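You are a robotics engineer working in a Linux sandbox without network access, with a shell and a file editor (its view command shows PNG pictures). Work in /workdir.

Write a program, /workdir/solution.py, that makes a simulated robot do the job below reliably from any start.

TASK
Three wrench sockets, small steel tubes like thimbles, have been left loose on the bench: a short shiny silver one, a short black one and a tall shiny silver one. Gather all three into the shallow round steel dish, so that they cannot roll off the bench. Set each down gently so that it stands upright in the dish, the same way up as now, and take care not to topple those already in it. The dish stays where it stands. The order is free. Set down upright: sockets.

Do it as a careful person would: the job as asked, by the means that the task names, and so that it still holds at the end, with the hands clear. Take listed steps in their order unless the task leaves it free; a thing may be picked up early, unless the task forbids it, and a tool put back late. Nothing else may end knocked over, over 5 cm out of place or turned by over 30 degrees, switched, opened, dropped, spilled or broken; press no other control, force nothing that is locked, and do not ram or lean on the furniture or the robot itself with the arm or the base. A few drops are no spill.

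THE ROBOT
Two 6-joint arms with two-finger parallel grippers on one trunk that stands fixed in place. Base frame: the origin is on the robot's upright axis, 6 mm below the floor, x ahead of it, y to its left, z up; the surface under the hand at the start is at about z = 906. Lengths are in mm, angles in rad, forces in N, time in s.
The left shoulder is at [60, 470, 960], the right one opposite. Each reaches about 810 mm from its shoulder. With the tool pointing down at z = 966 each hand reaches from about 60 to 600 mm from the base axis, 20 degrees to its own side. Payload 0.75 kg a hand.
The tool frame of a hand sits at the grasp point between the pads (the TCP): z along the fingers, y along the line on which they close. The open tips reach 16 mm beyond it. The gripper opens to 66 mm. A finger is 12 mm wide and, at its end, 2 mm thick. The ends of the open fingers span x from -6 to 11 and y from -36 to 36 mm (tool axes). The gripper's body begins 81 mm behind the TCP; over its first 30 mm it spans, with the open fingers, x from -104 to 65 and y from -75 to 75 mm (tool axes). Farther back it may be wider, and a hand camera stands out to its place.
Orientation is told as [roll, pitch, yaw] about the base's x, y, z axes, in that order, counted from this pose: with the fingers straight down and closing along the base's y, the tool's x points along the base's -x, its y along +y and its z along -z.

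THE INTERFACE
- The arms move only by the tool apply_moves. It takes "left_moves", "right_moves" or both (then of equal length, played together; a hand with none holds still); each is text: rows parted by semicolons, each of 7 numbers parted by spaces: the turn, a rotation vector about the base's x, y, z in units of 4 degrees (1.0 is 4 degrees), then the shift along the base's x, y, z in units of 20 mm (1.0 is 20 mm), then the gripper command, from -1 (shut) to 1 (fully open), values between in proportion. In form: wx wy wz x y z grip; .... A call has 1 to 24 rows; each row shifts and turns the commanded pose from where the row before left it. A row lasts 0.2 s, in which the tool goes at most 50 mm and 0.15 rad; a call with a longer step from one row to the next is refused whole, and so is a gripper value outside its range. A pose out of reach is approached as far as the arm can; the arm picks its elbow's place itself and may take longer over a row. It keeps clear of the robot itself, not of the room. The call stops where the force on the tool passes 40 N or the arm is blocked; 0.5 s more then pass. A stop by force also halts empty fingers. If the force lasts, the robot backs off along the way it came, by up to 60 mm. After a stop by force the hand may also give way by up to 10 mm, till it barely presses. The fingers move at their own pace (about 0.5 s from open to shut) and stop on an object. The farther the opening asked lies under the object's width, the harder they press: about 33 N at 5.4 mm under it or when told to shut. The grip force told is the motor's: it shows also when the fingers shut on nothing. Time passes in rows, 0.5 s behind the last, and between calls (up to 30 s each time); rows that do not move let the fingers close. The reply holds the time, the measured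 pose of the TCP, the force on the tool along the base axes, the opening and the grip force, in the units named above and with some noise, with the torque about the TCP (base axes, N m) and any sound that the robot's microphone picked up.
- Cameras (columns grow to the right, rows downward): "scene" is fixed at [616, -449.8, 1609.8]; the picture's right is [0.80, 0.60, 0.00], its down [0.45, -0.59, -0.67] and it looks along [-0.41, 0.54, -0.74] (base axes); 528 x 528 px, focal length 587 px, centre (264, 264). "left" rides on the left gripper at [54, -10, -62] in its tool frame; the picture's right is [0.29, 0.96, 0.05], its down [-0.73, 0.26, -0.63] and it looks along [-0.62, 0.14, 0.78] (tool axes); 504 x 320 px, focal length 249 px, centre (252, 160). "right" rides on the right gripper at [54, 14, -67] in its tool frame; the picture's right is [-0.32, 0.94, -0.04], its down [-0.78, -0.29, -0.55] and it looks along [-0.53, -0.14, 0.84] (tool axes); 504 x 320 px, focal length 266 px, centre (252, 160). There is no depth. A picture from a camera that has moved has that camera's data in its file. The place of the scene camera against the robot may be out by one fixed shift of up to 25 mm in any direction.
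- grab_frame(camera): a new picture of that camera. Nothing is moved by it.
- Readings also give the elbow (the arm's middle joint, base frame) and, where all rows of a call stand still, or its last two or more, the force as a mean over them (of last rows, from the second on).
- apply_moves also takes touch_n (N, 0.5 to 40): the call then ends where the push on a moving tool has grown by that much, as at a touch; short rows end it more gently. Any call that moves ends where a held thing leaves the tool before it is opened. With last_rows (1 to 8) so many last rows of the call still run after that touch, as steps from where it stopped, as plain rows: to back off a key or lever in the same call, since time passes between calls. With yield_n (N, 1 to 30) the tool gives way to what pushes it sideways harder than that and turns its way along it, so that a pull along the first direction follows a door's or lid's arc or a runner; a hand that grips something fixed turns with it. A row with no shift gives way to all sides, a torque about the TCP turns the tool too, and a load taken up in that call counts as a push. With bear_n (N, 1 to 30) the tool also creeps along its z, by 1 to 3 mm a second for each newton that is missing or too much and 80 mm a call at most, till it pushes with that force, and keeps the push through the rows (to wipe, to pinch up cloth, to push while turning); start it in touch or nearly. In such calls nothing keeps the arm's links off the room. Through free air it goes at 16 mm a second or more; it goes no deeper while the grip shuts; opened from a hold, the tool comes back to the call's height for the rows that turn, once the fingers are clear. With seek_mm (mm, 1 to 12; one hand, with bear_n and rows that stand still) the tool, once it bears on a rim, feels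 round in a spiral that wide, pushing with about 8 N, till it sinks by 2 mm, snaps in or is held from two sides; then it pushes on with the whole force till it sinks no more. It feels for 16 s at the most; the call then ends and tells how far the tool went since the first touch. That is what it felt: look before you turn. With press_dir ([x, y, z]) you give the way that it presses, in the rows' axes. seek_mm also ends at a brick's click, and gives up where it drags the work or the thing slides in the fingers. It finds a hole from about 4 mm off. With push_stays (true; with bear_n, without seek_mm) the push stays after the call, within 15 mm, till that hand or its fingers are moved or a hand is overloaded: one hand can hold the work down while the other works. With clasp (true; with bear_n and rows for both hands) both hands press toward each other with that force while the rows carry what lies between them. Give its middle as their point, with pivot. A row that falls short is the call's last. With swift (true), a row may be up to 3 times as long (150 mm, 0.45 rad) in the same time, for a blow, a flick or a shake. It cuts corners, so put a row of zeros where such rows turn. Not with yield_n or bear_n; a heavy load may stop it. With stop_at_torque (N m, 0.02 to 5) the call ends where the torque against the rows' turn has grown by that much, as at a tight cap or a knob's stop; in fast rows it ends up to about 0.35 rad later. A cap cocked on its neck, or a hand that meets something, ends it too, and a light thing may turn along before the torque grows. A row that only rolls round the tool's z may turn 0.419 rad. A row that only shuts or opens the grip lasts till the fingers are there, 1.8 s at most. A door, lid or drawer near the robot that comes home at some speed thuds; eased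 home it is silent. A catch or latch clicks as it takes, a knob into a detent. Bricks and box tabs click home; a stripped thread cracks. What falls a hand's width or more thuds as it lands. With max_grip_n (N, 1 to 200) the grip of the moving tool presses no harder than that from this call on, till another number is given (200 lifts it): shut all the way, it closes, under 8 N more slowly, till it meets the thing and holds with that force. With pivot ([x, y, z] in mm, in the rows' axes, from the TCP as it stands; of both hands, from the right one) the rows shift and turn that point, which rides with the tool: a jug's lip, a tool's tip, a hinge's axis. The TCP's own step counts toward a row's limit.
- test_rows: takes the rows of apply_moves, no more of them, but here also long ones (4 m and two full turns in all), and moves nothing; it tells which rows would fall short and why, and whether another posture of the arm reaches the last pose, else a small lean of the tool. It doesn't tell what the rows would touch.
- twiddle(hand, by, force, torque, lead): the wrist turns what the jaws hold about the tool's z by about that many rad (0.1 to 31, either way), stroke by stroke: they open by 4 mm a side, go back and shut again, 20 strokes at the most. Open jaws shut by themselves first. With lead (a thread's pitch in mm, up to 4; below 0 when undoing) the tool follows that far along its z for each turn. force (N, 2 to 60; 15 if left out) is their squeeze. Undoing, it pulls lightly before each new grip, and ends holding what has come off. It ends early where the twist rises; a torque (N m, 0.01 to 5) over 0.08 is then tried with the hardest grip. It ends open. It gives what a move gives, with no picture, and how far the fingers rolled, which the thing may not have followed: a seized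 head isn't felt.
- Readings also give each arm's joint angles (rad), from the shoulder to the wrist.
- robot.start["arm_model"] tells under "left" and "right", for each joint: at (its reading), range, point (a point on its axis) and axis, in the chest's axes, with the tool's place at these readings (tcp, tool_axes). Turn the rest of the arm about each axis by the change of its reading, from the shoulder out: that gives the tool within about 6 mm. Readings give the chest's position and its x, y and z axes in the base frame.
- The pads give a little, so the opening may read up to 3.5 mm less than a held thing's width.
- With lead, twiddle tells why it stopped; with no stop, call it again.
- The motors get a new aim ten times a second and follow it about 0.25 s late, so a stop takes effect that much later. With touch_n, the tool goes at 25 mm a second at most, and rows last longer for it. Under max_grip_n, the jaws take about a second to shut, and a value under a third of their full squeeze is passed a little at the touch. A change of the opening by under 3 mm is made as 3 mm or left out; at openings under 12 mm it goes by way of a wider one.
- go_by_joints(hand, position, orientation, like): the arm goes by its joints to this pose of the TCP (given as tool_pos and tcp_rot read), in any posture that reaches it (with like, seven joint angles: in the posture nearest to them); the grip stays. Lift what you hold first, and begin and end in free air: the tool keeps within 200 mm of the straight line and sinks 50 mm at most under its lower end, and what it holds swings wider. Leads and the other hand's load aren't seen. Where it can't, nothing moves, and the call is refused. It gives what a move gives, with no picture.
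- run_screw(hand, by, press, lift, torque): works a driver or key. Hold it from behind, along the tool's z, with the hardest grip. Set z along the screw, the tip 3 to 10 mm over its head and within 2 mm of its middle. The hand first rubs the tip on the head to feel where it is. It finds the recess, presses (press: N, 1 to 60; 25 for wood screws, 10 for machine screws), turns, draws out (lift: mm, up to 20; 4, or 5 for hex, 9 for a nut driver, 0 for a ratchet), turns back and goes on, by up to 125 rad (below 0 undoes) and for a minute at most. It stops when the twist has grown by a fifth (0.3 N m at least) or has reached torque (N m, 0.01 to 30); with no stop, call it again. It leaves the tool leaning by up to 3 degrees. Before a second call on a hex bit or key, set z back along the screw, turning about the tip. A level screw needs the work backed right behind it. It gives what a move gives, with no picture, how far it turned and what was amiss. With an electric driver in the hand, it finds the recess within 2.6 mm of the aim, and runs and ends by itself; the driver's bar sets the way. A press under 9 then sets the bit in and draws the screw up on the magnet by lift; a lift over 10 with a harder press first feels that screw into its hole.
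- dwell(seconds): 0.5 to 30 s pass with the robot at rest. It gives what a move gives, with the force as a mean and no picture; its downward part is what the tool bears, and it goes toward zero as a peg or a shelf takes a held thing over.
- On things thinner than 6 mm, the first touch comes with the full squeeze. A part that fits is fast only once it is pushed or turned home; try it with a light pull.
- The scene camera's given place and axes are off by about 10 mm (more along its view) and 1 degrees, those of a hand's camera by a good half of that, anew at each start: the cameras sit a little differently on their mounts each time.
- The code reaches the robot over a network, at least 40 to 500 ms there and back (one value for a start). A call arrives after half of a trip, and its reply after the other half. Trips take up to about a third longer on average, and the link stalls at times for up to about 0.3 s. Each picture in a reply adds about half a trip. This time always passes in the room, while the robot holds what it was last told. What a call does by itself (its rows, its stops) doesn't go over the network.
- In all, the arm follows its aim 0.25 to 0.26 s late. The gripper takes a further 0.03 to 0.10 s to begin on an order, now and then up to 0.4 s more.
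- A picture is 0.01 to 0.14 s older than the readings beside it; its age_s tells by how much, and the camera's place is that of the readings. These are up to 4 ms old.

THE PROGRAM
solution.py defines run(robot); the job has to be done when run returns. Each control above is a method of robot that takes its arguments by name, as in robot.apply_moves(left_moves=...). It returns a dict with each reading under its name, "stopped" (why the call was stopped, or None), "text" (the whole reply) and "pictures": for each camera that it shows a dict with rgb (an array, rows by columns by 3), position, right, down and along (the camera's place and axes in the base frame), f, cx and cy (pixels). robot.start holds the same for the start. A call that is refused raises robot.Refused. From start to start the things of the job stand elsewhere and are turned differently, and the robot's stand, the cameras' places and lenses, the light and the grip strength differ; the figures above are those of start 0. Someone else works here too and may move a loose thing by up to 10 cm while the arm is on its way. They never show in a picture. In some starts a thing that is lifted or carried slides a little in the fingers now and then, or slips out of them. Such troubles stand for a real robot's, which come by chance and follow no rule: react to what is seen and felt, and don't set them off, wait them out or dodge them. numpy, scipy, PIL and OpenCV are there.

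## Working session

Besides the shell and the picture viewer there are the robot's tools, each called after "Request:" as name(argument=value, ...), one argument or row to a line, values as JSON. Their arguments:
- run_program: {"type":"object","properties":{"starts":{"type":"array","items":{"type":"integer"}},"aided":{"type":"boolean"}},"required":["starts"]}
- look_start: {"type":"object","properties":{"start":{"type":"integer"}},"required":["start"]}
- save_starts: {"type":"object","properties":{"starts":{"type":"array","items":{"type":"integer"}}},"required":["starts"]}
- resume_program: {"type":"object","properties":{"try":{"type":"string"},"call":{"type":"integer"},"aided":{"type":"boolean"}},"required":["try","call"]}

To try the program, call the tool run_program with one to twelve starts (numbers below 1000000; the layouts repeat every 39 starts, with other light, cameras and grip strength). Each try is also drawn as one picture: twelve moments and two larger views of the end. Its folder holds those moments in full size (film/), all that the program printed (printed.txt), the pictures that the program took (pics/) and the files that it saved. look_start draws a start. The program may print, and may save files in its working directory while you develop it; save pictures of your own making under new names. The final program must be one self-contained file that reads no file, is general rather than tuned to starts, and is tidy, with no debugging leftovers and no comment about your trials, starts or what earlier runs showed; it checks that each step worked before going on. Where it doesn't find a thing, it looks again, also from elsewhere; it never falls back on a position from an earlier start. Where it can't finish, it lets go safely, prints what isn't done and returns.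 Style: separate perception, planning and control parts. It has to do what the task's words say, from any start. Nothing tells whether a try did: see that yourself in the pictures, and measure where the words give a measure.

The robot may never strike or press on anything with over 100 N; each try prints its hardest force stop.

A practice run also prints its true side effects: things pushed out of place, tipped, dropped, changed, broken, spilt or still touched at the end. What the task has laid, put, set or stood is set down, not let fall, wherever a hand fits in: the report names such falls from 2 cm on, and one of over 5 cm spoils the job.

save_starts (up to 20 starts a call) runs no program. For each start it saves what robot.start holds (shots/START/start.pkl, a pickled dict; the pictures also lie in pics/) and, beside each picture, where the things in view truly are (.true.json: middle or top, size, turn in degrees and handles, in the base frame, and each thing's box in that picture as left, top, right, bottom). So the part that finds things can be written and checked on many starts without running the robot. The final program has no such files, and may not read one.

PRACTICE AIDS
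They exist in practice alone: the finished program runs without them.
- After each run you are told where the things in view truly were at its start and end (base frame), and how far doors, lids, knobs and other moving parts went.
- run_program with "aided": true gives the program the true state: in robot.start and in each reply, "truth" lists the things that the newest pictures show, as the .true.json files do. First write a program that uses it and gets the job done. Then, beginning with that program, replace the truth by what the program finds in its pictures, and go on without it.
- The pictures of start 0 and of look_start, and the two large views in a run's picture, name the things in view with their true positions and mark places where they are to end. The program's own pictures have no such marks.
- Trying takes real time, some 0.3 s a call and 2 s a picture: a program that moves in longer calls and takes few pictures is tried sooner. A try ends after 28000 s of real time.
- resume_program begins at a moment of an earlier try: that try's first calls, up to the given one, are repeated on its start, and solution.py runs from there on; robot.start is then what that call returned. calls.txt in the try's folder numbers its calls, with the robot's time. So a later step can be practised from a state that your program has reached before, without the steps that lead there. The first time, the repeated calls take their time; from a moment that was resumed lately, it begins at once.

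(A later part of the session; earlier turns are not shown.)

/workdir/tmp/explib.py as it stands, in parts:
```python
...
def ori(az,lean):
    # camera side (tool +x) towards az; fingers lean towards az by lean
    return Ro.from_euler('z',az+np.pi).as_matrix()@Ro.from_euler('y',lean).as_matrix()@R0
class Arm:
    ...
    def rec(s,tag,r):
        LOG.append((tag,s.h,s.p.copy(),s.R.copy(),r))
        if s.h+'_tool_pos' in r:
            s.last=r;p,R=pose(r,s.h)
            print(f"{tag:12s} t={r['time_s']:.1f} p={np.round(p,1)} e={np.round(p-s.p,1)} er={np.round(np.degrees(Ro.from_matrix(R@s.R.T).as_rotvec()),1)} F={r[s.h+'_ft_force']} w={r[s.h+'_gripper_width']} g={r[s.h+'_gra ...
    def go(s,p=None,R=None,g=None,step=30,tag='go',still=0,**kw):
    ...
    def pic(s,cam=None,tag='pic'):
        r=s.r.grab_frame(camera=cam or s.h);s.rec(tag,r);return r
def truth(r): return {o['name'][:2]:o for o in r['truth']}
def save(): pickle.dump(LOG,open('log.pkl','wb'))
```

```bash
cd /workdir && ls runs/002_start0 runs/002_start0/pics | head -70; cut -c1-230 runs/002_start0/printed.txt | sed 's/st=None//; s/pics=\[\]//' | grep -v '^pic' | head -100
```

```text
runs/002_start0:
calls.txt
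film
film.png
log.pkl
pics
printed.txt
solution.py

runs/002_start0/pics:
000_left.json
000_left.png
000_right.json
000_right.png
000_scene.json
000_scene.png
005_right.json
005_right.png
006_scene.json
006_scene.png
007_left.json
007_left.png
010_right.json
010_right.png
033_right.json
033_right.png
035_right.json
035_right.png
038_right.json
038_right.png
039_scene.json
039_scene.png
041_right.json
041_right.png
043_right.json
043_right.png
046_right.json
046_right.png
047_scene.json
047_scene.png
048_left.json
048_left.png
053_right.json
053_right.png
059_right.json
059_right.png
065_right.json
065_right.png
070_right.json
070_right.png
073_right.json
073_right.png
075_right.json
075_right.png
077_right.json
077_right.png
080_right.json
080_right.png
082_right.json
082_right.png
084_right.json
084_right.png
086_right.json
086_right.png
{'21': {'name': '21 mm socket', 'centre': [414.0, 198.0, 923.0], 'size': [33.0, 33.0, 34.0], 'yaw': 100.0, 'tilt': 0, 'foot_top_z': [906.0, 941.0]}, 'pa': {'name': 'parts dish', 'centre': [501.0, -56.0, 923.0], 'size': [158.0, 154
start        t=0.0 p=[ 271.7 -102.  1120.9] e=[0. 0. 0.] er=[0. 0. 0.] F=[1.4, 0.9, -0.5] w=65.9 g=0.0 q=[1.049, 0.283, 0.0, 0.986, 0.002, 1.887, 1.047]  pics=['scene', 'right', 'left']
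still        t=0.8 p=[ 271.7 -102.  1120.9] e=[0. 0. 0.] er=[0. 0. 0.] F=[0.5, 3.9, 2.2] w=65.9 g=0.1 q=[1.049, 0.283, 0.0, 0.986, 0.002, 1.887, 1.047]  
time_s: 0.8
left_tool_pos: [266.3, 115.6, 1121.8]
left_tcp_rot: [0.009, 0.005, 0.0]
left_ft_force: [-2.1, 5.1, -4.6]
left_mean force: [-2.03, 4.49, -4.95]
left_torque: [-0.39, -0.13, -0.01]
left_gripper_width: 65.9
left_grasp_force: 0.0
left_joint angles: [1.044, 0.22, 0.0, 1.073, 0.0, 1.859, 1.042]
left_elbow: [122.0, 363.0, 1239.9]
right_tool_pos: [271.7, -102.0, 1120.9]
right_tcp_rot: [-0.011, 0.007, 0.002]
right_ft_force: [0.5, 3.9, 2.2]
right_mean force: [1.56, 2.63, 2.56]
right_torque: [-0.04, -0.1, -0.02]
right_gripper_width: 65.9
right_grasp_force: 0.1
right_joint angles: [1.049, 0.283, 0.0, 0.986, 0.002, 1.887, 1.047]
right_elbow: [130.0, -348.0, 1232.0]
right joints allow a turn about the tool's z of: [1.92, -4.014]
chest position: [0.2, 0.1, 960.1]
chest axes: [[1.0, 0.0, 0.0], [0.0, 1.0, 0.0], [0.0, 0.0, 1.0]]
dict_keys(['stopped', 'text', 'time_s', 'left_tool_pos', 'left_tcp_rot', 'left_ft_force', 'left_mean force', 'left_torque', 'left_gripper_width', 'left_grasp_force', 'left_joint angles', 'left_elbow', 'right_tool_pos', 'right_tcp_
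still        t=1.7 p=[ 271.7 -102.  1120.9] e=[0. 0. 0.] er=[0. 0. 0.] F=[1.9, 3.3, 4.4] w=65.9 g=0.1 q=[1.049, 0.283, 0.0, 0.986, 0.002, 1.887, 1.047]  
over         t=5.6 p=[ 417.6 -189.1 1097.2] e=[ 1.6  1.9 -8.8] er=[-2.2  1.4 -0. ] F=[15.0, 10.6, 6.4] w=65.9 g=0.1 q=[0.599, 0.087, 0.0, 1.389, 0.161, 1.309, 2.71]  
taken
dict_keys(['stopped', 'text', 'taken', 'truth', 'pictures']) [{'name': '21 mm socket', 'centre': [414.0, 198.0, 923.0], 'size': [33.0, 33.0, 34.0], 'yaw': 100.0, 'tilt': 0, 'foot_top_z': [906.0, 941.0]}, {'name': 'parts dish', 'ce
still        t=7.3 p=[ 417.7 -189.2 1097.1] e=[ 1.7  1.8 -8.9] er=[-2.1  1.5 -0. ] F=[14.7, 11.1, 7.6] w=65.9 g=0.0 q=[0.599, 0.087, 0.0, 1.389, 0.161, 1.307, 2.712]  
h100         t=8.8 p=[ 414.4 -191.9 1008.4] e=[-1.6 -0.9  2.4] er=[-1.7  0.6 -0.3] F=[7.7, 5.1, 4.1] w=65.9 g=0.0 q=[0.597, 0.08, 0.0, 1.7, 0.183, 0.993, 2.658]  
(2, 0, 0)    t=10.0 p=[ 415.4 -192.7 1007.8] e=[-2.6 -1.7  1.8] er=[-1.7  0.6 -0.3] F=[1.5, 2.3, 2.2] w=65.9 g=0.1 q=[0.595, 0.08, 0.0, 1.702, 0.185, 0.988, 2.655]  
(2, 0, 0)    t=10.9 p=[ 416.4 -193.4 1007.9] e=[-3.6 -2.4  1.9] er=[-1.6  0.5 -0.4] F=[1.0, 1.5, 2.5] w=65.9 g=0.1 q=[0.592, 0.08, 0.0, 1.702, 0.185, 0.988, 2.651]  
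(2, 0, 0)    t=11.8 p=[ 417.  -194.4 1008.1] e=[-5.  -3.4  2.1] er=[-1.6  0.5 -0.5] F=[-10.0, -5.5, -3.7] w=65.9 g=0.0 q=[0.59, 0.08, 0.0, 1.702, 0.187, 0.988, 2.648]  
(-2, 0, 0)   t=12.7 p=[ 417.  -194.4 1008.1] e=[-3.  -3.4  2.1] er=[-1.6  0.5 -0.5] F=[-1.2, -0.9, 1.1] w=65.9 g=0.1 q=[0.59, 0.08, 0.0, 1.702, 0.187, 0.988, 2.648]  
(-2, 0, 0)   t=13.6 p=[ 417.3 -194.3 1008.1] e=[-0.7 -3.3  2.1] er=[-1.5  0.4 -0.5] F=[6.2, 3.0, 3.1] w=65.9 g=0.1 q=[0.588, 0.08, 0.0, 1.702, 0.187, 0.984, 2.648]  
(-2, 0, 0)   t=14.5 p=[ 416.2 -194.  1007.2] e=[ 0.2 -3.   1.2] er=[-1.6  0.4 -0.4] F=[6.1, 4.1, 3.0] w=65.9 g=0.1 q=[0.592, 0.08, 0.0, 1.705, 0.187, 0.984, 2.649]  
(0, 2, 0)    t=15.4 p=[ 414.7 -192.2 1007.1] e=[-1.3 -3.2  1.1] er=[-1.6  0.6 -0.3] F=[2.6, -0.6, 0.8] w=65.9 g=0.1 q=[0.597, 0.08, 0.0, 1.705, 0.185, 0.984, 2.655]  
(0, 2, 0)    t=16.2 p=[ 414.  -191.2 1007.1] e=[-2.  -4.2  1.1] er=[-1.6  0.6 -0.3] F=[-2.3, -2.8, -1.9] w=65.9 g=0.1 q=[0.6, 0.08, 0.0, 1.705, 0.183, 0.984, 2.66]  
(0, 2, 0)    t=17.1 p=[ 412.8 -189.8 1007. ] e=[-3.2 -4.8  1. ] er=[-1.6  0.7 -0.4] F=[-6.3, -5.4, -3.8] w=65.9 g=0.0 q=[0.604, 0.08, 0.0, 1.705, 0.182, 0.984, 2.665]  
(0, -2, 0)   t=18.0 p=[ 412.8 -189.8 1006.9] e=[-3.2 -2.8  0.9] er=[-1.6  0.7 -0.4] F=[-5.1, -3.2, -2.9] w=65.9 g=0.2 q=[0.604, 0.08, 0.0, 1.705, 0.182, 0.984, 2.665]  
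(0, -2, 0)   t=18.9 p=[ 413.3 -190.6 1007. ] e=[-2.7 -1.6  1. ] er=[-1.7  0.6 -0.5] F=[-0.5, 1.1, -0.5] w=65.9 g=0.1 q=[0.602, 0.08, 0.0, 1.705, 0.182, 0.984, 2.665]  
(0, -2, 0)   t=19.8 p=[ 414.1 -191.3 1006.8] e=[-1.9 -0.3  0.8] er=[-1.7  0.6 -0.5] F=[4.0, 3.7, 2.2] w=65.9 g=0.0 q=[0.6, 0.08, 0.0, 1.705, 0.182, 0.984, 2.66]  
(0, 0, 2)    t=20.7 p=[ 413.6 -191.8 1006.5] e=[-2.4 -0.8 -1.5] er=[-1.8  0.8 -0.4] F=[0.5, 1.7, -2.2] w=65.9 g=0.1 q=[0.599, 0.08, 0.0, 1.705, 0.182, 0.988, 2.66]  
(0, 0, 2)    t=21.6 p=[ 412.7 -192.6 1006.3] e=[-3.3 -1.6 -3.7] er=[-1.9  1.  -0.5] F=[0.2, 1.2, -3.6] w=65.9 g=0.0 q=[0.599, 0.08, 0.0, 1.705, 0.182, 0.993, 2.66]  
(0, 0, 2)    t=22.5 p=[ 412.1 -193.1 1005.9] e=[-3.9 -2.1 -6.1] er=[-2.1  1.2 -0.5] F=[-4.2, -1.0, -7.3] w=65.9 g=0.1 q=[0.599, 0.08, 0.0, 1.705, 0.182, 0.998, 2.662]  
(0, 0, -2)   t=23.4 p=[ 412.9 -194.3 1006. ] e=[-3.1 -3.3 -4. ] er=[-2.1  1.2 -0.5] F=[2.1, 1.4, -0.6] w=65.9 g=0.0 q=[0.595, 0.08, 0.0, 1.705, 0.183, 0.998, 2.658]  
(0, 0, -2)   t=24.2 p=[ 413.6 -193.6 1006.4] e=[-2.4 -2.6 -1.6] er=[-2.   1.  -0.4] F=[5.6, 5.0, 3.3] w=65.9 g=0.1 q=[0.595, 0.08, 0.0, 1.705, 0.183, 0.993, 2.656]  
(0, 0, -2)   t=25.1 p=[ 414.1 -193.4 1006.1] e=[-1.9 -2.4  0.1] er=[-1.9  0.9 -0.4] F=[7.3, 5.2, 3.9] w=65.9 g=0.1 q=[0.595, 0.08, 0.0, 1.707, 0.183, 0.988, 2.655]  
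h70          t=26.0 p=[ 413.3 -194.1  984.8] e=[-2.7 -3.1  8.8] er=[-1.3 -0.  -0.4] F=[-0.3, 1.8, 5.7] w=65.9 g=0.0 q=[0.595, 0.086, 0.0, 1.778, 0.197, 0.895, 2.632]  
h60          t=27.2 p=[ 416.5 -191.7  966.3] e=[-2.2 -3.8  9.1] er=[-1.2 -0.1 -0.5] F=[0.8, 1.0, 6.3] w=65.9 g=0.1 q=[0.595, 0.115, 0.0, 1.803, 0.206, 0.841, 2.621]  
h26          t=29.0 p=[ 417.4 -190.8  931.1] e=[-1.3 -2.9  7.9] er=[-1.3  0.  -0.6] F=[1.5, 0.4, 5.8] w=65.9 g=0.1 q=[0.597, 0.164, 0.0, 1.864, 0.227, 0.735, 2.59]  
close        t=30.7 p=[ 417.6 -190.8  930.6] e=[-1.1 -2.9  7.4] er=[-1.2 -0.1 -0.6] F=[2.2, 0.3, 7.1] w=31.4 g=33.3 q=[0.597, 0.164, 0.0, 1.866, 0.227, 0.73, 2.59]  
{'name': '22 mm impact socket', 'centre': [415.0, -190.0, 924.0], 'size': [34.0, 34.0, 35.0], 'yaw': -158.0, 'tilt': 0, 'foot_top_z': [906.0, 941.0]}
lift         t=32.4 p=[ 415.2 -192.5  967.6] e=[ -3.5  -4.6 -15.6] er=[-2.6  2.  -0.6] F=[2.5, -0.4, -9.7] w=31.4 g=33.1 q=[0.597, 0.131, 0.0, 1.768, 0.192, 0.902, 2.641]  
{'name': '22 mm impact socket', 'centre': [413.0, -192.0, 960.0], 'size': [34.0, 34.0, 35.0], 'yaw': -158.0, 'tilt': 2, 'foot_top_z': [942.0, 979.0]}
dish         t=35.0 p=[497.9 -60.3 999.1] e=[-3.1 -4.3 -1.9] er=[-1.7  0.3 -0.5] F=[-17.8, -15.4, -7.5] w=31.4 g=33.1 q=[0.705, 0.634, 0.0, 0.883, 0.152, 1.246, 2.73]  
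{'name': '22 mm impact socket', 'centre': [497.0, -57.0, 991.0], 'size': [34.0, 34.0, 35.0], 'yaw': -154.0, 'tilt': 1, 'foot_top_z': [974.0, 1009.0]}
down         t=36.8 p=[498.7 -58.7 998.5] e=[-2.3 -2.7  2.5] er=[-1.6  0.2 -0.5] F=[2.8, 1.6, 5.1] w=31.4 g=33.0 q=[0.705, 0.639, 0.0, 0.878, 0.152, 1.241, 2.73]  
down         t=37.6 p=[498.9 -58.8 992. ] e=[-2.1 -2.8  1. ] er=[-1.7  0.2 -0.7] F=[3.8, 1.4, 5.6] w=31.4 g=33.2 q=[0.705, 0.639, 0.0, 0.901, 0.152, 1.222, 2.73]  
down         t=38.5 p=[498.7 -59.2 986.5] e=[-2.3 -3.2  0.5] er=[-1.8  0.3 -0.7] F=[4.0, 3.3, 3.6] w=31.4 g=32.8 q=[0.705, 0.639, 0.0, 0.918, 0.152, 1.206, 2.726]  
down         t=39.4 p=[498.6 -59.2 980.2] e=[-2.4 -3.2 -0.8] er=[-1.8  0.3 -0.6] F=[5.3, 3.9, 4.4] w=31.4 g=33.0 q=[0.705, 0.639, 0.0, 0.937, 0.152, 1.189, 2.723]  
{'name': '22 mm impact socket', 'centre': [497.0, -56.0, 972.0], 'size': [34.0, 34.0, 35.0], 'yaw': -154.0, 'tilt': 1, 'foot_top_z': [955.0, 990.0]}
down         t=40.6 p=[498.7 -58.8 977.7] e=[-2.3 -2.8  1.7] er=[-1.8  0.2 -0.6] F=[3.7, 2.1, 5.4] w=31.4 g=33.3 q=[0.707, 0.639, 0.0, 0.946, 0.154, 1.176, 2.721]  
down         t=41.5 p=[499.3 -58.4 973.9] e=[-1.7 -2.4  2.9] er=[-1.6  0.1 -0.6] F=[2.2, 2.4, 5.1] w=31.4 g=32.7 q=[0.707, 0.639, 0.0, 0.96, 0.154, 1.159, 2.719]  
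down         t=42.4 p=[498.7 -59.  967.7] e=[-2.3 -3.   1.7] er=[-1.7  0.2 -0.6] F=[2.2, 2.3, 4.6] w=31.4 g=32.3 q=[0.705, 0.639, 0.0, 0.981, 0.155, 1.141, 2.714]  
down         t=43.3 p=[498.3 -59.5 961.7] e=[-2.7 -3.5  0.7] er=[-1.7  0.3 -0.5] F=[3.2, 4.0, 3.8] w=31.4 g=33.9 q=[0.705, 0.639, 0.0, 1.0, 0.157, 1.124, 2.71]  
{'name': '22 mm impact socket', 'centre': [497.0, -57.0, 954.0], 'size': [34.0, 34.0, 35.0], 'yaw': -154.0, 'tilt': 1, 'foot_top_z': [937.0, 972.0]}
down         t=44.5 p=[498.8 -59.2 958.2] e=[-2.2 -3.2  2.2] er=[-1.6  0.1 -0.6] F=[1.7, 1.6, 4.8] w=31.4 g=32.8 q=[0.705, 0.639, 0.0, 1.012, 0.157, 1.108, 2.71]  
down         t=45.4 p=[498.5 -59.7 953. ] e=[-2.5 -3.7  2. ] er=[-1.6  0.1 -0.6] F=[2.5, 1.4, 4.7] w=31.4 g=33.1 q=[0.705, 0.639, 0.0, 1.03, 0.159, 1.091, 2.707]  
down         t=46.2 p=[498.3 -59.6 948.4] e=[-2.7 -3.6  2.4] er=[-1.6  0.1 -0.6] F=[2.0, 1.2, 4.5] w=31.4 g=32.9 q=[0.705, 0.641, 0.0, 1.042, 0.161, 1.077, 2.704]  
down         t=47.1 p=[498.7 -59.  944.4] e=[-2.3 -3.   3.4] er=[-1.6 -0.  -0.6] F=[1.4, 2.6, 5.9] w=31.4 g=33.1 q=[0.707, 0.644, 0.0, 1.051, 0.161, 1.065, 2.702]  
{'name': '22 mm impact socket', 'centre': [497.0, -56.0, 937.0], 'size': [34.0, 34.0, 35.0], 'yaw': -154.0, 'tilt': 1, 'foot_top_z': [919.0, 954.0]}
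down         t=48.3 p=[498.4 -59.4 938.8] e=[-2.6 -3.4  2.8] er=[-1.6  0.1 -0.6] F=[2.9, 2.9, 4.2] w=31.4 g=32.6 q=[0.707, 0.648, 0.0, 1.063, 0.162, 1.051, 2.698]  
down         t=49.2 p=[499.4 -58.7 935.5] e=[-1.6 -2.7  4.5] er=[-1.5 -0.  -0.7] F=[5.9, 4.2, 8.4] w=31.4 g=33.1 q=[0.707, 0.651, 0.0, 1.068, 0.164, 1.037, 2.698]  
down         t=50.1 p=[500.1 -57.4 935.3] e=[-0.9 -1.4  9.3] er=[-0.9 -0.4 -0.7] F=[10.2, 8.4, 14.5] w=31.4 g=32.7 q=[0.705, 0.648, 0.0, 1.077, 0.168, 1.019, 2.695]  
down         t=51.0 p=[500.5 -57.  935.3] e=[-0.5 -1.  14.3] er=[-0.5 -0.8 -0.8] F=[9.3, 7.6, 16.9] w=31.4 g=33.0 q=[0.705, 0.644, 0.0, 1.087, 0.169, 1.004, 2.691]  
{'name': '22 mm impact socket', 'centre': [498.0, -54.0, 928.0], 'size': [34.0, 34.0, 35.0], 'yaw': -154.0, 'tilt': 1, 'foot_top_z': [910.0, 946.0]}
open         t=52.3 p=[500.  -58.1 930.8] e=[-1.  -2.1  9.8] er=[-0.7 -0.5 -0.6] F=[4.3, 3.6, 10.3] w=49.0 g=0.2 q=[0.703, 0.648, 0.0, 1.094, 0.175, 1.002, 2.686]  
{'name': '22 mm impact socket', 'centre': [498.0, -54.0, 928.0], 'size': [34.0, 34.0, 35.0], 'yaw': -154.0, 'tilt': 0, 'foot_top_z': [911.0, 945.0]}
up           t=54.9 p=[498.2 -59.3 989.7] e=[ -2.8  -3.3 -11.3] er=[-2.1  1.  -0.1] F=[-9.3, -9.5, -7.2] w=49.2 g=0.0 q=[0.703, 0.649, 0.0, 0.885, 0.157, 1.243, 2.721]  
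{'name': '22 mm impact socket', 'centre': [498.0, -54.0, 928.0], 'size': [34.0, 34.0, 35.0], 'yaw': -153.0, 'tilt': 0, 'foot_top_z': [911.0, 945.0]}
grip         t=56.3 p=[499.  -59.7 994.5] e=[-2.  -3.7 -6.5] er=[-2.1  0.9 -0.5] F=[-13.2, -11.4, -7.1] w=65.9 g=0.0 q=[0.703, 0.649, 0.0, 0.869, 0.152, 1.255, 2.73]  
grip         t=57.7 p=[499.4 -59.5 992.9] e=[-1.6 -3.5 -8.1] er=[-2.1  0.8 -0.6] F=[12.3, 9.6, 4.1] w=50.0 g=0.1 q=[0.703, 0.649, 0.0, 0.874, 0.152, 1.246, 2.73]  
grip         t=59.0 p=[498.8 -59.3 995. ] e=[-2.2 -3.3 -6. ] er=[-2.1  0.7 -0.5] F=[-11.1, -9.3, -5.0] w=33.1 g=0.1 q=[0.705, 0.649, 0.0, 0.867, 0.15, 1.255, 2.731]  
grip         t=60.2 p=[498.8 -59.5 995. ] e=[-2.2 -3.5 -6. ] er=[-2.2  0.7 -0.6] F=[-13.4, -12.3, -6.8] w=16.9 g=0.1 q=[0.705, 0.649, 0.0, 0.867, 0.148, 1.255, 2.733]  
grip         t=61.6 p=[498.9 -59.7 995. ] e=[-2.1 -3.7 -6. ] er=[-2.3  0.6 -0.6] F=[-14.0, -12.1, -7.7] w=0.0 g=25.9 q=[0.705, 0.649, 0.0, 0.867, 0.147, 1.257, 2.733]  
```

View /workdir/runs/002_start0/film.png

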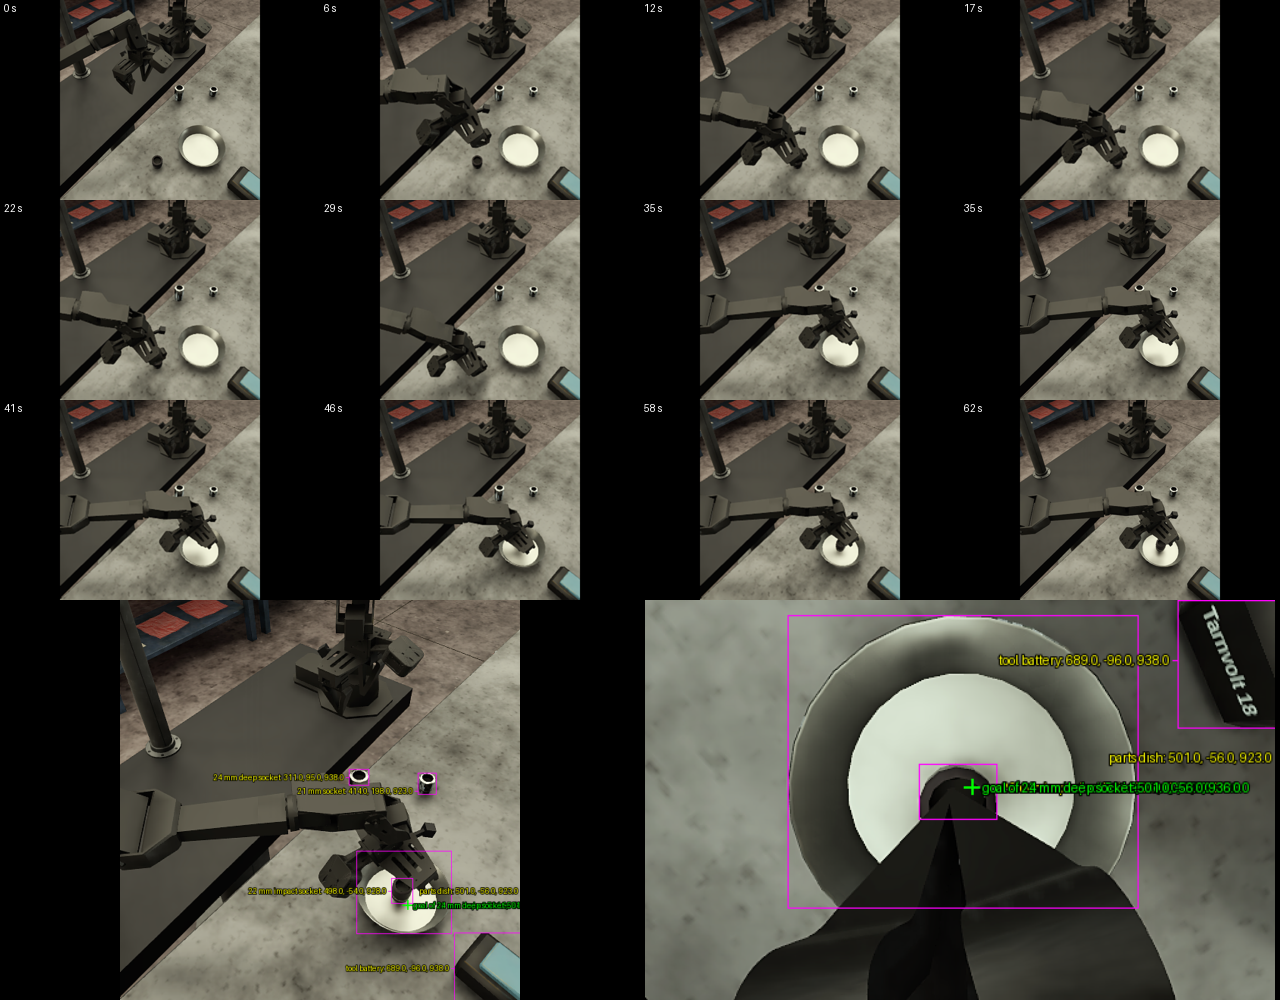

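```bash
cd /workdir && cat > tmp/mo.py <<'E'
import sys,cv2,numpy as np,glob,os
def mont(ims,cols,out='tmp/v.png',size=None):
    size=size or ims[0].shape[1::-1]
    ims=[cv2.resize(i,size,interpolation=cv2.INTER_AREA) for i in ims]
    while len(ims)%cols: ims.append(np.zeros_like(ims[0]))
    cv2.imwrite(out,np.vstack([np.hstack(ims[r:r+cols]) for r in range(0,len(ims),cols)]))
if __name__=='__main__':
    ims=[]
    for f in sys.argv[2:]:
        i=cv2.imread(f);cv2.putText(i,os.path.basename(f)[:-4],(3,14),0,0.5,(0,255,255),1);ims.append(i)
    mont(ims,int(sys.argv[1]))
E
cd runs/002_start0/pics; F=$(for n in 005_right 007_left 010_right 035_right 038_right 041_right 046_right 048_left 070_right 075_right 077_right 082_right; do echo $PWD/$n.png; done); cd /workdir; python3 tmp/mo.py 3 $F
python3 -c "
import cv2,numpy as np
a=cv2.imread('runs/002_start0/pics/006_scene.png')[200:460,60:340];b=cv2.imread('runs/002_start0/pics/039_scene.png')[260:520,60:340]
cv2.imwrite('tmp/z.png',cv2.resize((255*(np.hstack([a,b])/255)**0.6).astype('uint8'),None,fx=2.5,fy=2.5,interpolation=cv2.INTER_CUBIC))"
```

```text
(no output)
```

View /workdir/tmp/v.png

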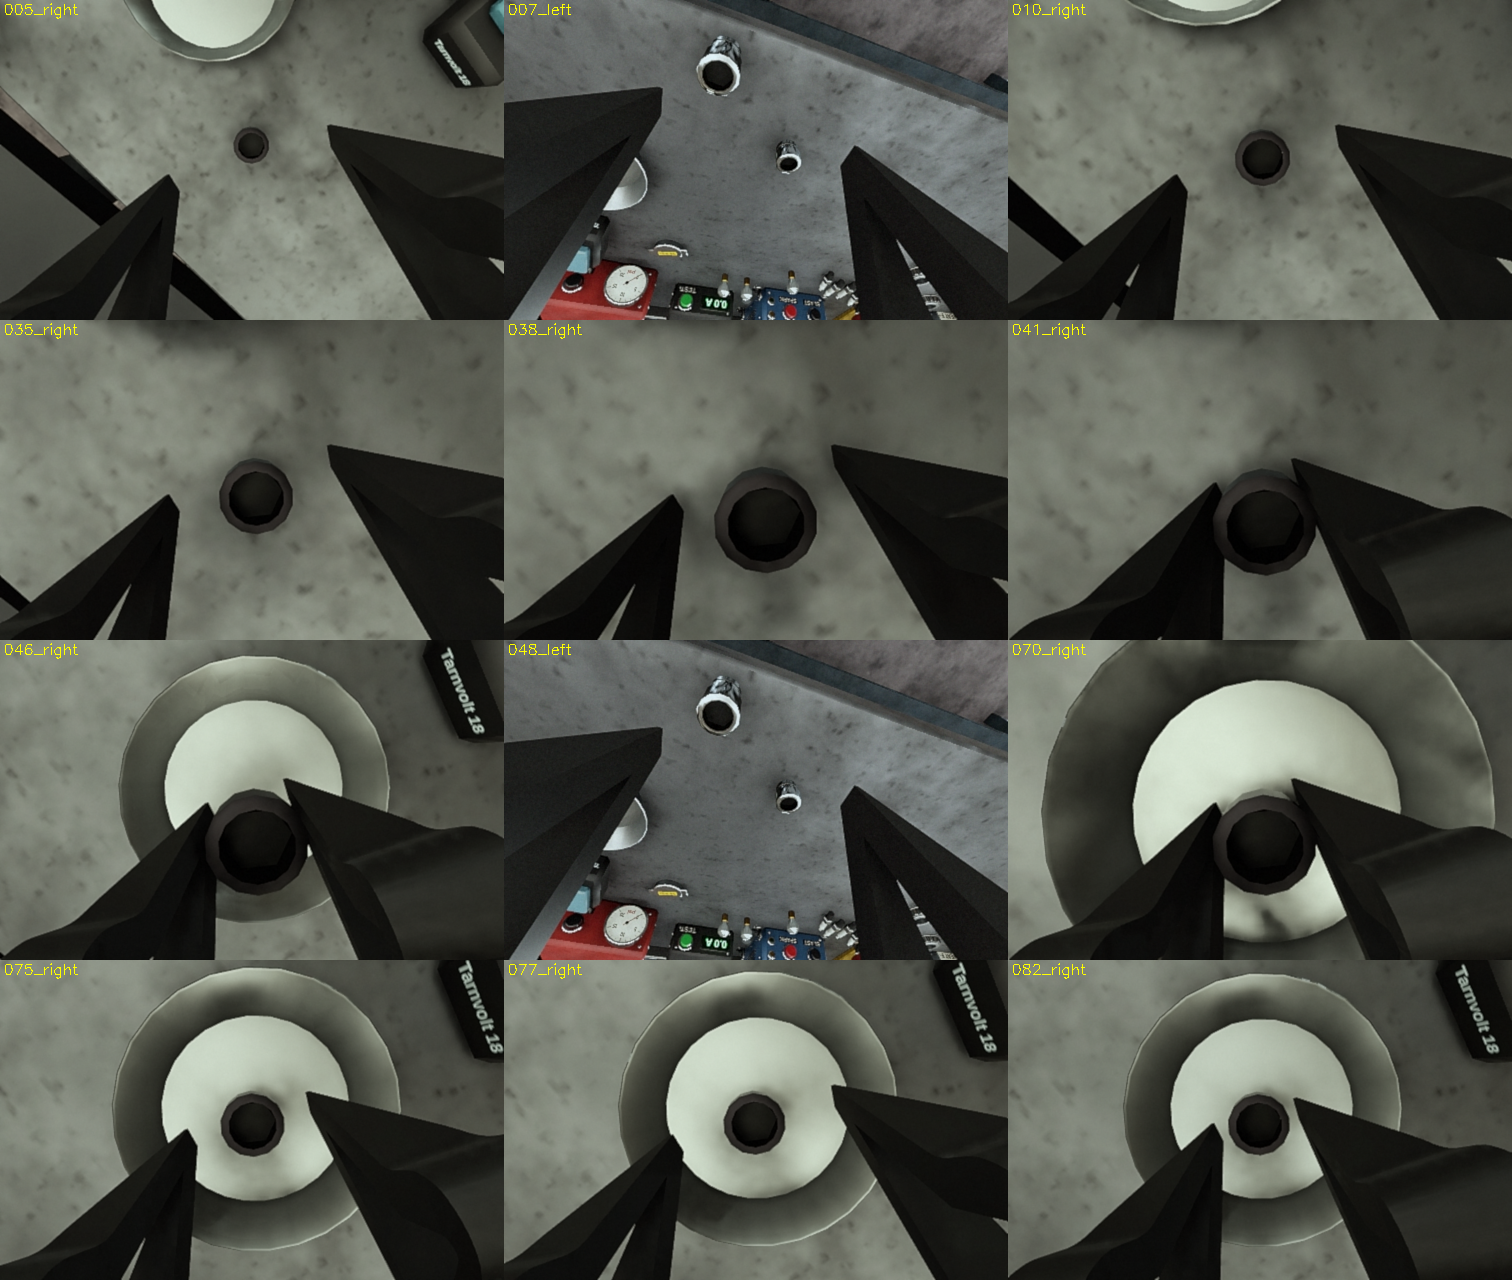

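View /workdir/tmp/z.png

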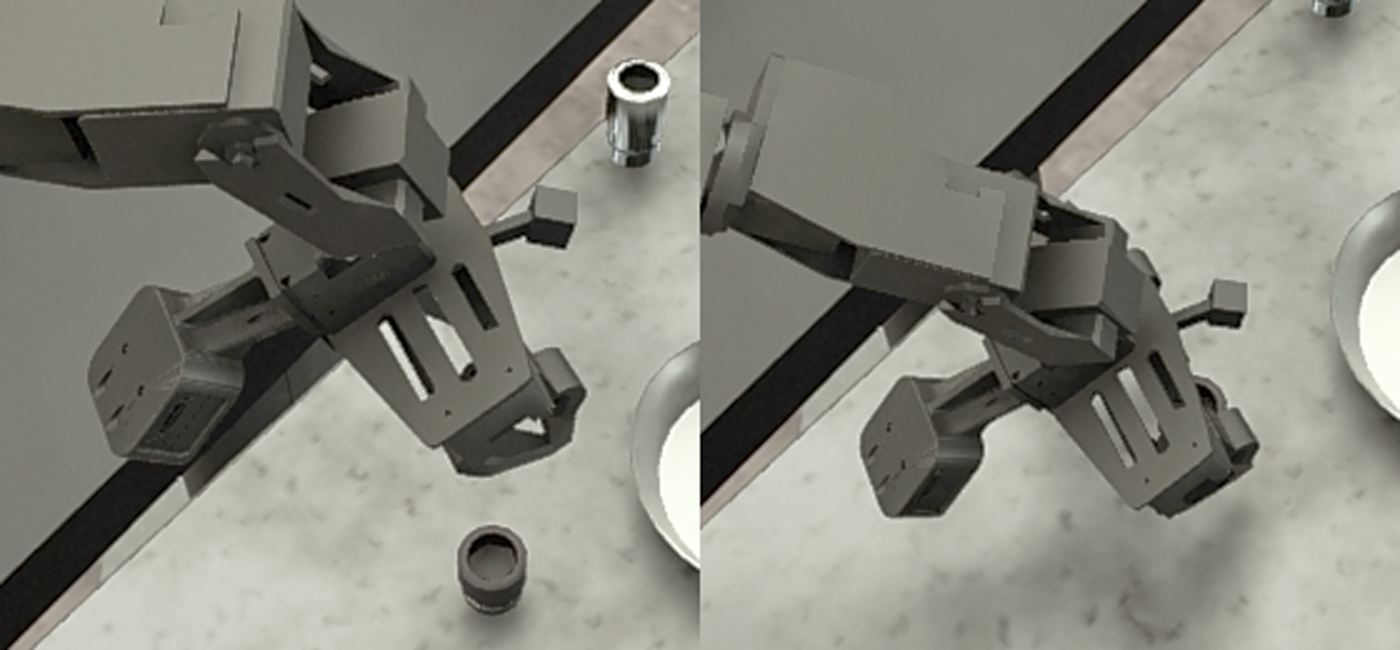

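```bash
cd /workdir && cat tmp/explib.py | sed 's/            print(f"{tag/            if VERB: print(f"{tag/' > solution.py; cat >> solution.py <<'E'
VERB=False
def run(robot):
  try:
    T=truth(robot.start);zt=T['22']['foot_top_z'][0]
    arms={h:Arm(robot,h) for h in ('left','right')}
    rng=np.random.default_rng(0)
    def at(h,r,a,z,dl,lean):
        sg=1 if h=='left' else -1
        a=-sg*np.radians(a);return [60+r*np.cos(a),470*sg+r*np.sin(a),z],ori(a-sg*np.radians(dl),np.radians(lean))
    for h,a in arms.items():
        a.rec('start',robot.start)
        a.go(*at(h,350,10,zt+220,90,0),tag='park')
        a.go(*at(h,380,10,zt+220,30,25),tag='park')
    for h,a in arms.items():
        for i in range(9):
            r=rng.uniform(400,630);an=rng.uniform(20,55);dl=rng.uniform(12,35)
            a.go(*at(h,r,an,zt+135,dl,30),tag='big')
            if i<4:a.pic()
            for k in range(2):a.go(a.p+[0,0,-15],tag='dn')
            a.go(tag='still')
            a.go(a.p+rng.normal(0,3,3),tag='small')
            a.go(a.p+[0,0,30],tag='up')
        a.go(*at(h,380,10,zt+220,30,25),tag='park')
    a.pic('scene')
  finally: save()
E
```

```text
(no output)
```

Request:
run_program(
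  starts=[1,2,9,15],
  aided=true,
)

```text
start 1: the program ran to its end; ended at 143 s after 123 calls; force stops 0; side effects: none; picture: runs/003_start1/film.png
truly, at the start (base frame, mm): 21 mm socket middle [411.0, 108.0, 919.0], turned -162.0 degrees; parts dish middle [536.0, 71.0, 917.0], turned -7.0 degrees; 22 mm impact socket middle [408.0, -21.0, 919.0], turned 176.0 degrees; 24 mm deep socket middle [365.0, 35.0, 933.0], turned -98.0 degrees
truly, at the end (base frame, mm): 21 mm socket middle [411.0, 108.0, 919.0], turned -162.0 degrees; parts dish middle [536.0, 71.0, 917.0], turned -7.0 degrees; 22 mm impact socket middle [408.0, -21.0, 919.0], turned 176.0 degrees; 24 mm deep socket middle [365.0, 35.0, 933.0], turned -98.0 degrees; tool battery middle [668.0, -237.0, 933.0], turned -42.0 degrees; rubber mallet middle [495.0, -606.0, 930.0], turned -60.0 degrees; tail lamp bulb middle [741.0, 304.0, 926.0], turned -118.0 degrees; radiator cap middle [720.0, 129.0, 908.0], turned -139.0 degrees
truly, parts that move: bulb test button slides from 0 (shut) to 4 (open) mm: -0 at the start, -0 to -0 on the way, -0 at the end

start 2: the program ran to its end; ended at 145 s after 123 calls; force stops 0; side effects: none; picture: runs/003_start2/film.png
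truly, at the start (base frame, mm): 21 mm socket middle [428.0, 317.0, 914.0], turned 125.0 degrees; parts dish middle [442.0, 177.0, 913.0], turned -96.0 degrees; 22 mm impact socket middle [418.0, -81.0, 914.0], turned -153.0 degrees; 24 mm deep socket middle [316.0, 99.0, 929.0], turned 12.0 degrees; rubber mallet middle [578.0, -539.0, 924.0], turned -126.0 degrees
truly, at the end (base frame, mm): 21 mm socket middle [428.0, 317.0, 914.0], turned 125.0 degrees; parts dish middle [442.0, 177.0, 913.0], turned -96.0 degrees; 22 mm impact socket middle [418.0, -81.0, 914.0], turned -153.0 degrees; 24 mm deep socket middle [316.0, 99.0, 929.0], turned 12.0 degrees; rubber mallet middle [578.0, -539.0, 924.0], turned -126.0 degrees; lug nut middle [746.0, -450.0, 984.0], turned -93.0 degrees; lug nut middle [741.0, -542.0, 984.0], turned -93.0 degrees; tail lamp bulb middle [745.0, 376.0, 921.0], turned -65.0 degrees; dust cap middle [806.0, -500.0, 1003.0], slid to 0.0 (shut 0.0, open 10.0); tail lamp bulb middle [768.0, 289.0, 921.0], turned -147.0 degrees; lug nut middle [835.0, -427.0, 984.0], turned -93.0 degrees; radiator cap middle [682.0, 141.0, 904.0], turned -132.0 degrees; tool battery middle [704.0, -124.0, 929.0], turned -59.0 degrees; lug nut middle [826.0, -575.0, 984.0], turned -93.0 degrees
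truly, parts that move: spark button slides from 0 (shut) to 4 (open) mm: -0 at the start, -0 to -0 on the way, -0 at the end; blast button slides from 0 (shut) to 4 (open) mm: -0 at the start, -0 to -0 on the way, -0 at the end; dust cap slides from 0 (shut) to 10 (open) mm: 0 at the start, 0 to 0 on the way, 0 at the end; bulb test button slides from 0 (shut) to 4 (open) mm: -0 at the start, -0 to -0 on the way, -0 at the end; vent button slides from 0 (shut) to 4 (open) mm: -0 at the start, -0 to -0 on the way, -0 at the end; cap tester pump turns from 0 (shut) to 32 (open) degrees: -0 at the start, -0 to -0 on the way, -0 at the end

start 9: the program ran to its end; ended at 125 s after 123 calls; force stops 0; side effects: none; picture: runs/003_start9/film.png
truly, at the start (base frame, mm): 21 mm socket middle [509.0, 165.0, 914.0], turned -122.0 degrees; parts dish middle [501.0, 46.0, 913.0], turned -62.0 degrees; 22 mm impact socket middle [403.0, -215.0, 914.0], turned 8.0 degrees; 24 mm deep socket middle [348.0, 62.0, 929.0], turned -176.0 degrees; shop sponge middle [543.0, 948.0, 914.0]; tool battery middle [646.0, -264.0, 929.0], turned -72.0 degrees
truly, at the end (base frame, mm): 21 mm socket middle [509.0, 165.0, 914.0], turned -122.0 degrees; parts dish middle [501.0, 46.0, 913.0], turned -62.0 degrees; 22 mm impact socket middle [403.0, -215.0, 914.0], turned 8.0 degrees; 24 mm deep socket middle [321.0, -27.0, 929.0], turned -169.0 degrees; tool battery middle [646.0, -264.0, 929.0], turned -72.0 degrees; rubber mallet middle [480.0, -600.0, 925.0], turned -120.0 degrees; lug nut middle [733.0, -578.0, 984.0], turned -97.0 degrees; lug nut middle [721.0, -669.0, 984.0], turned -97.0 degrees; dust cap middle [789.0, -632.0, 1003.0],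 slid to 0.0 (shut 0.0, open 10.0); tool battery middle [698.0, -89.0, 929.0], turned -130.0 degrees
truly, parts that move: dust cap slides from 0 (shut) to 10 (open) mm: 0 at the start, 0 to 0 on the way, 0 at the end; vent button slides from 0 (shut) to 4 (open) mm: -0 at the start, -0 to -0 on the way, -0 at the end

start 15: the program ran to its end; ended at 126 s after 123 calls; force stops 0; side effects: none; picture: runs/003_start15/film.png
truly, at the start (base frame, mm): 21 mm socket middle [512.0, 155.0, 920.0], turned 145.0 degrees; parts dish middle [545.0, -109.0, 918.0], turned -12.0 degrees; 22 mm impact socket middle [517.0, -241.0, 920.0], turned 76.0 degrees; 24 mm deep socket middle [455.0, 89.0, 935.0], turned 6.0 degrees; tool battery middle [643.0, -341.0, 935.0], turned -102.0 degrees; tool battery middle [695.0, -219.0, 935.0], turned -96.0 degrees; radiator cap middle [691.0, -39.0, 910.0], turned -101.0 degrees
truly, at the end (base frame, mm): 21 mm socket middle [512.0, 155.0, 920.0], turned 145.0 degrees; parts dish middle [545.0, -109.0, 918.0], turned -12.0 degrees; 22 mm impact socket middle [517.0, -241.0, 920.0], turned 76.0 degrees; 24 mm deep socket middle [390.0, 111.0, 935.0], turned 5.0 degrees; tool battery middle [643.0, -341.0, 935.0], turned -102.0 degrees; tool battery middle [695.0, -219.0, 935.0], turned -96.0 degrees
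truly, parts that move: vent button slides from 0 (shut) to 4 (open) mm: -0 at the start, -0 to -0 on the way, -0 at the end; bulb test button slides from 0 (shut) to 4 (open) mm: -0 at the start, -0 to -0 on the way, -0 at the end
```

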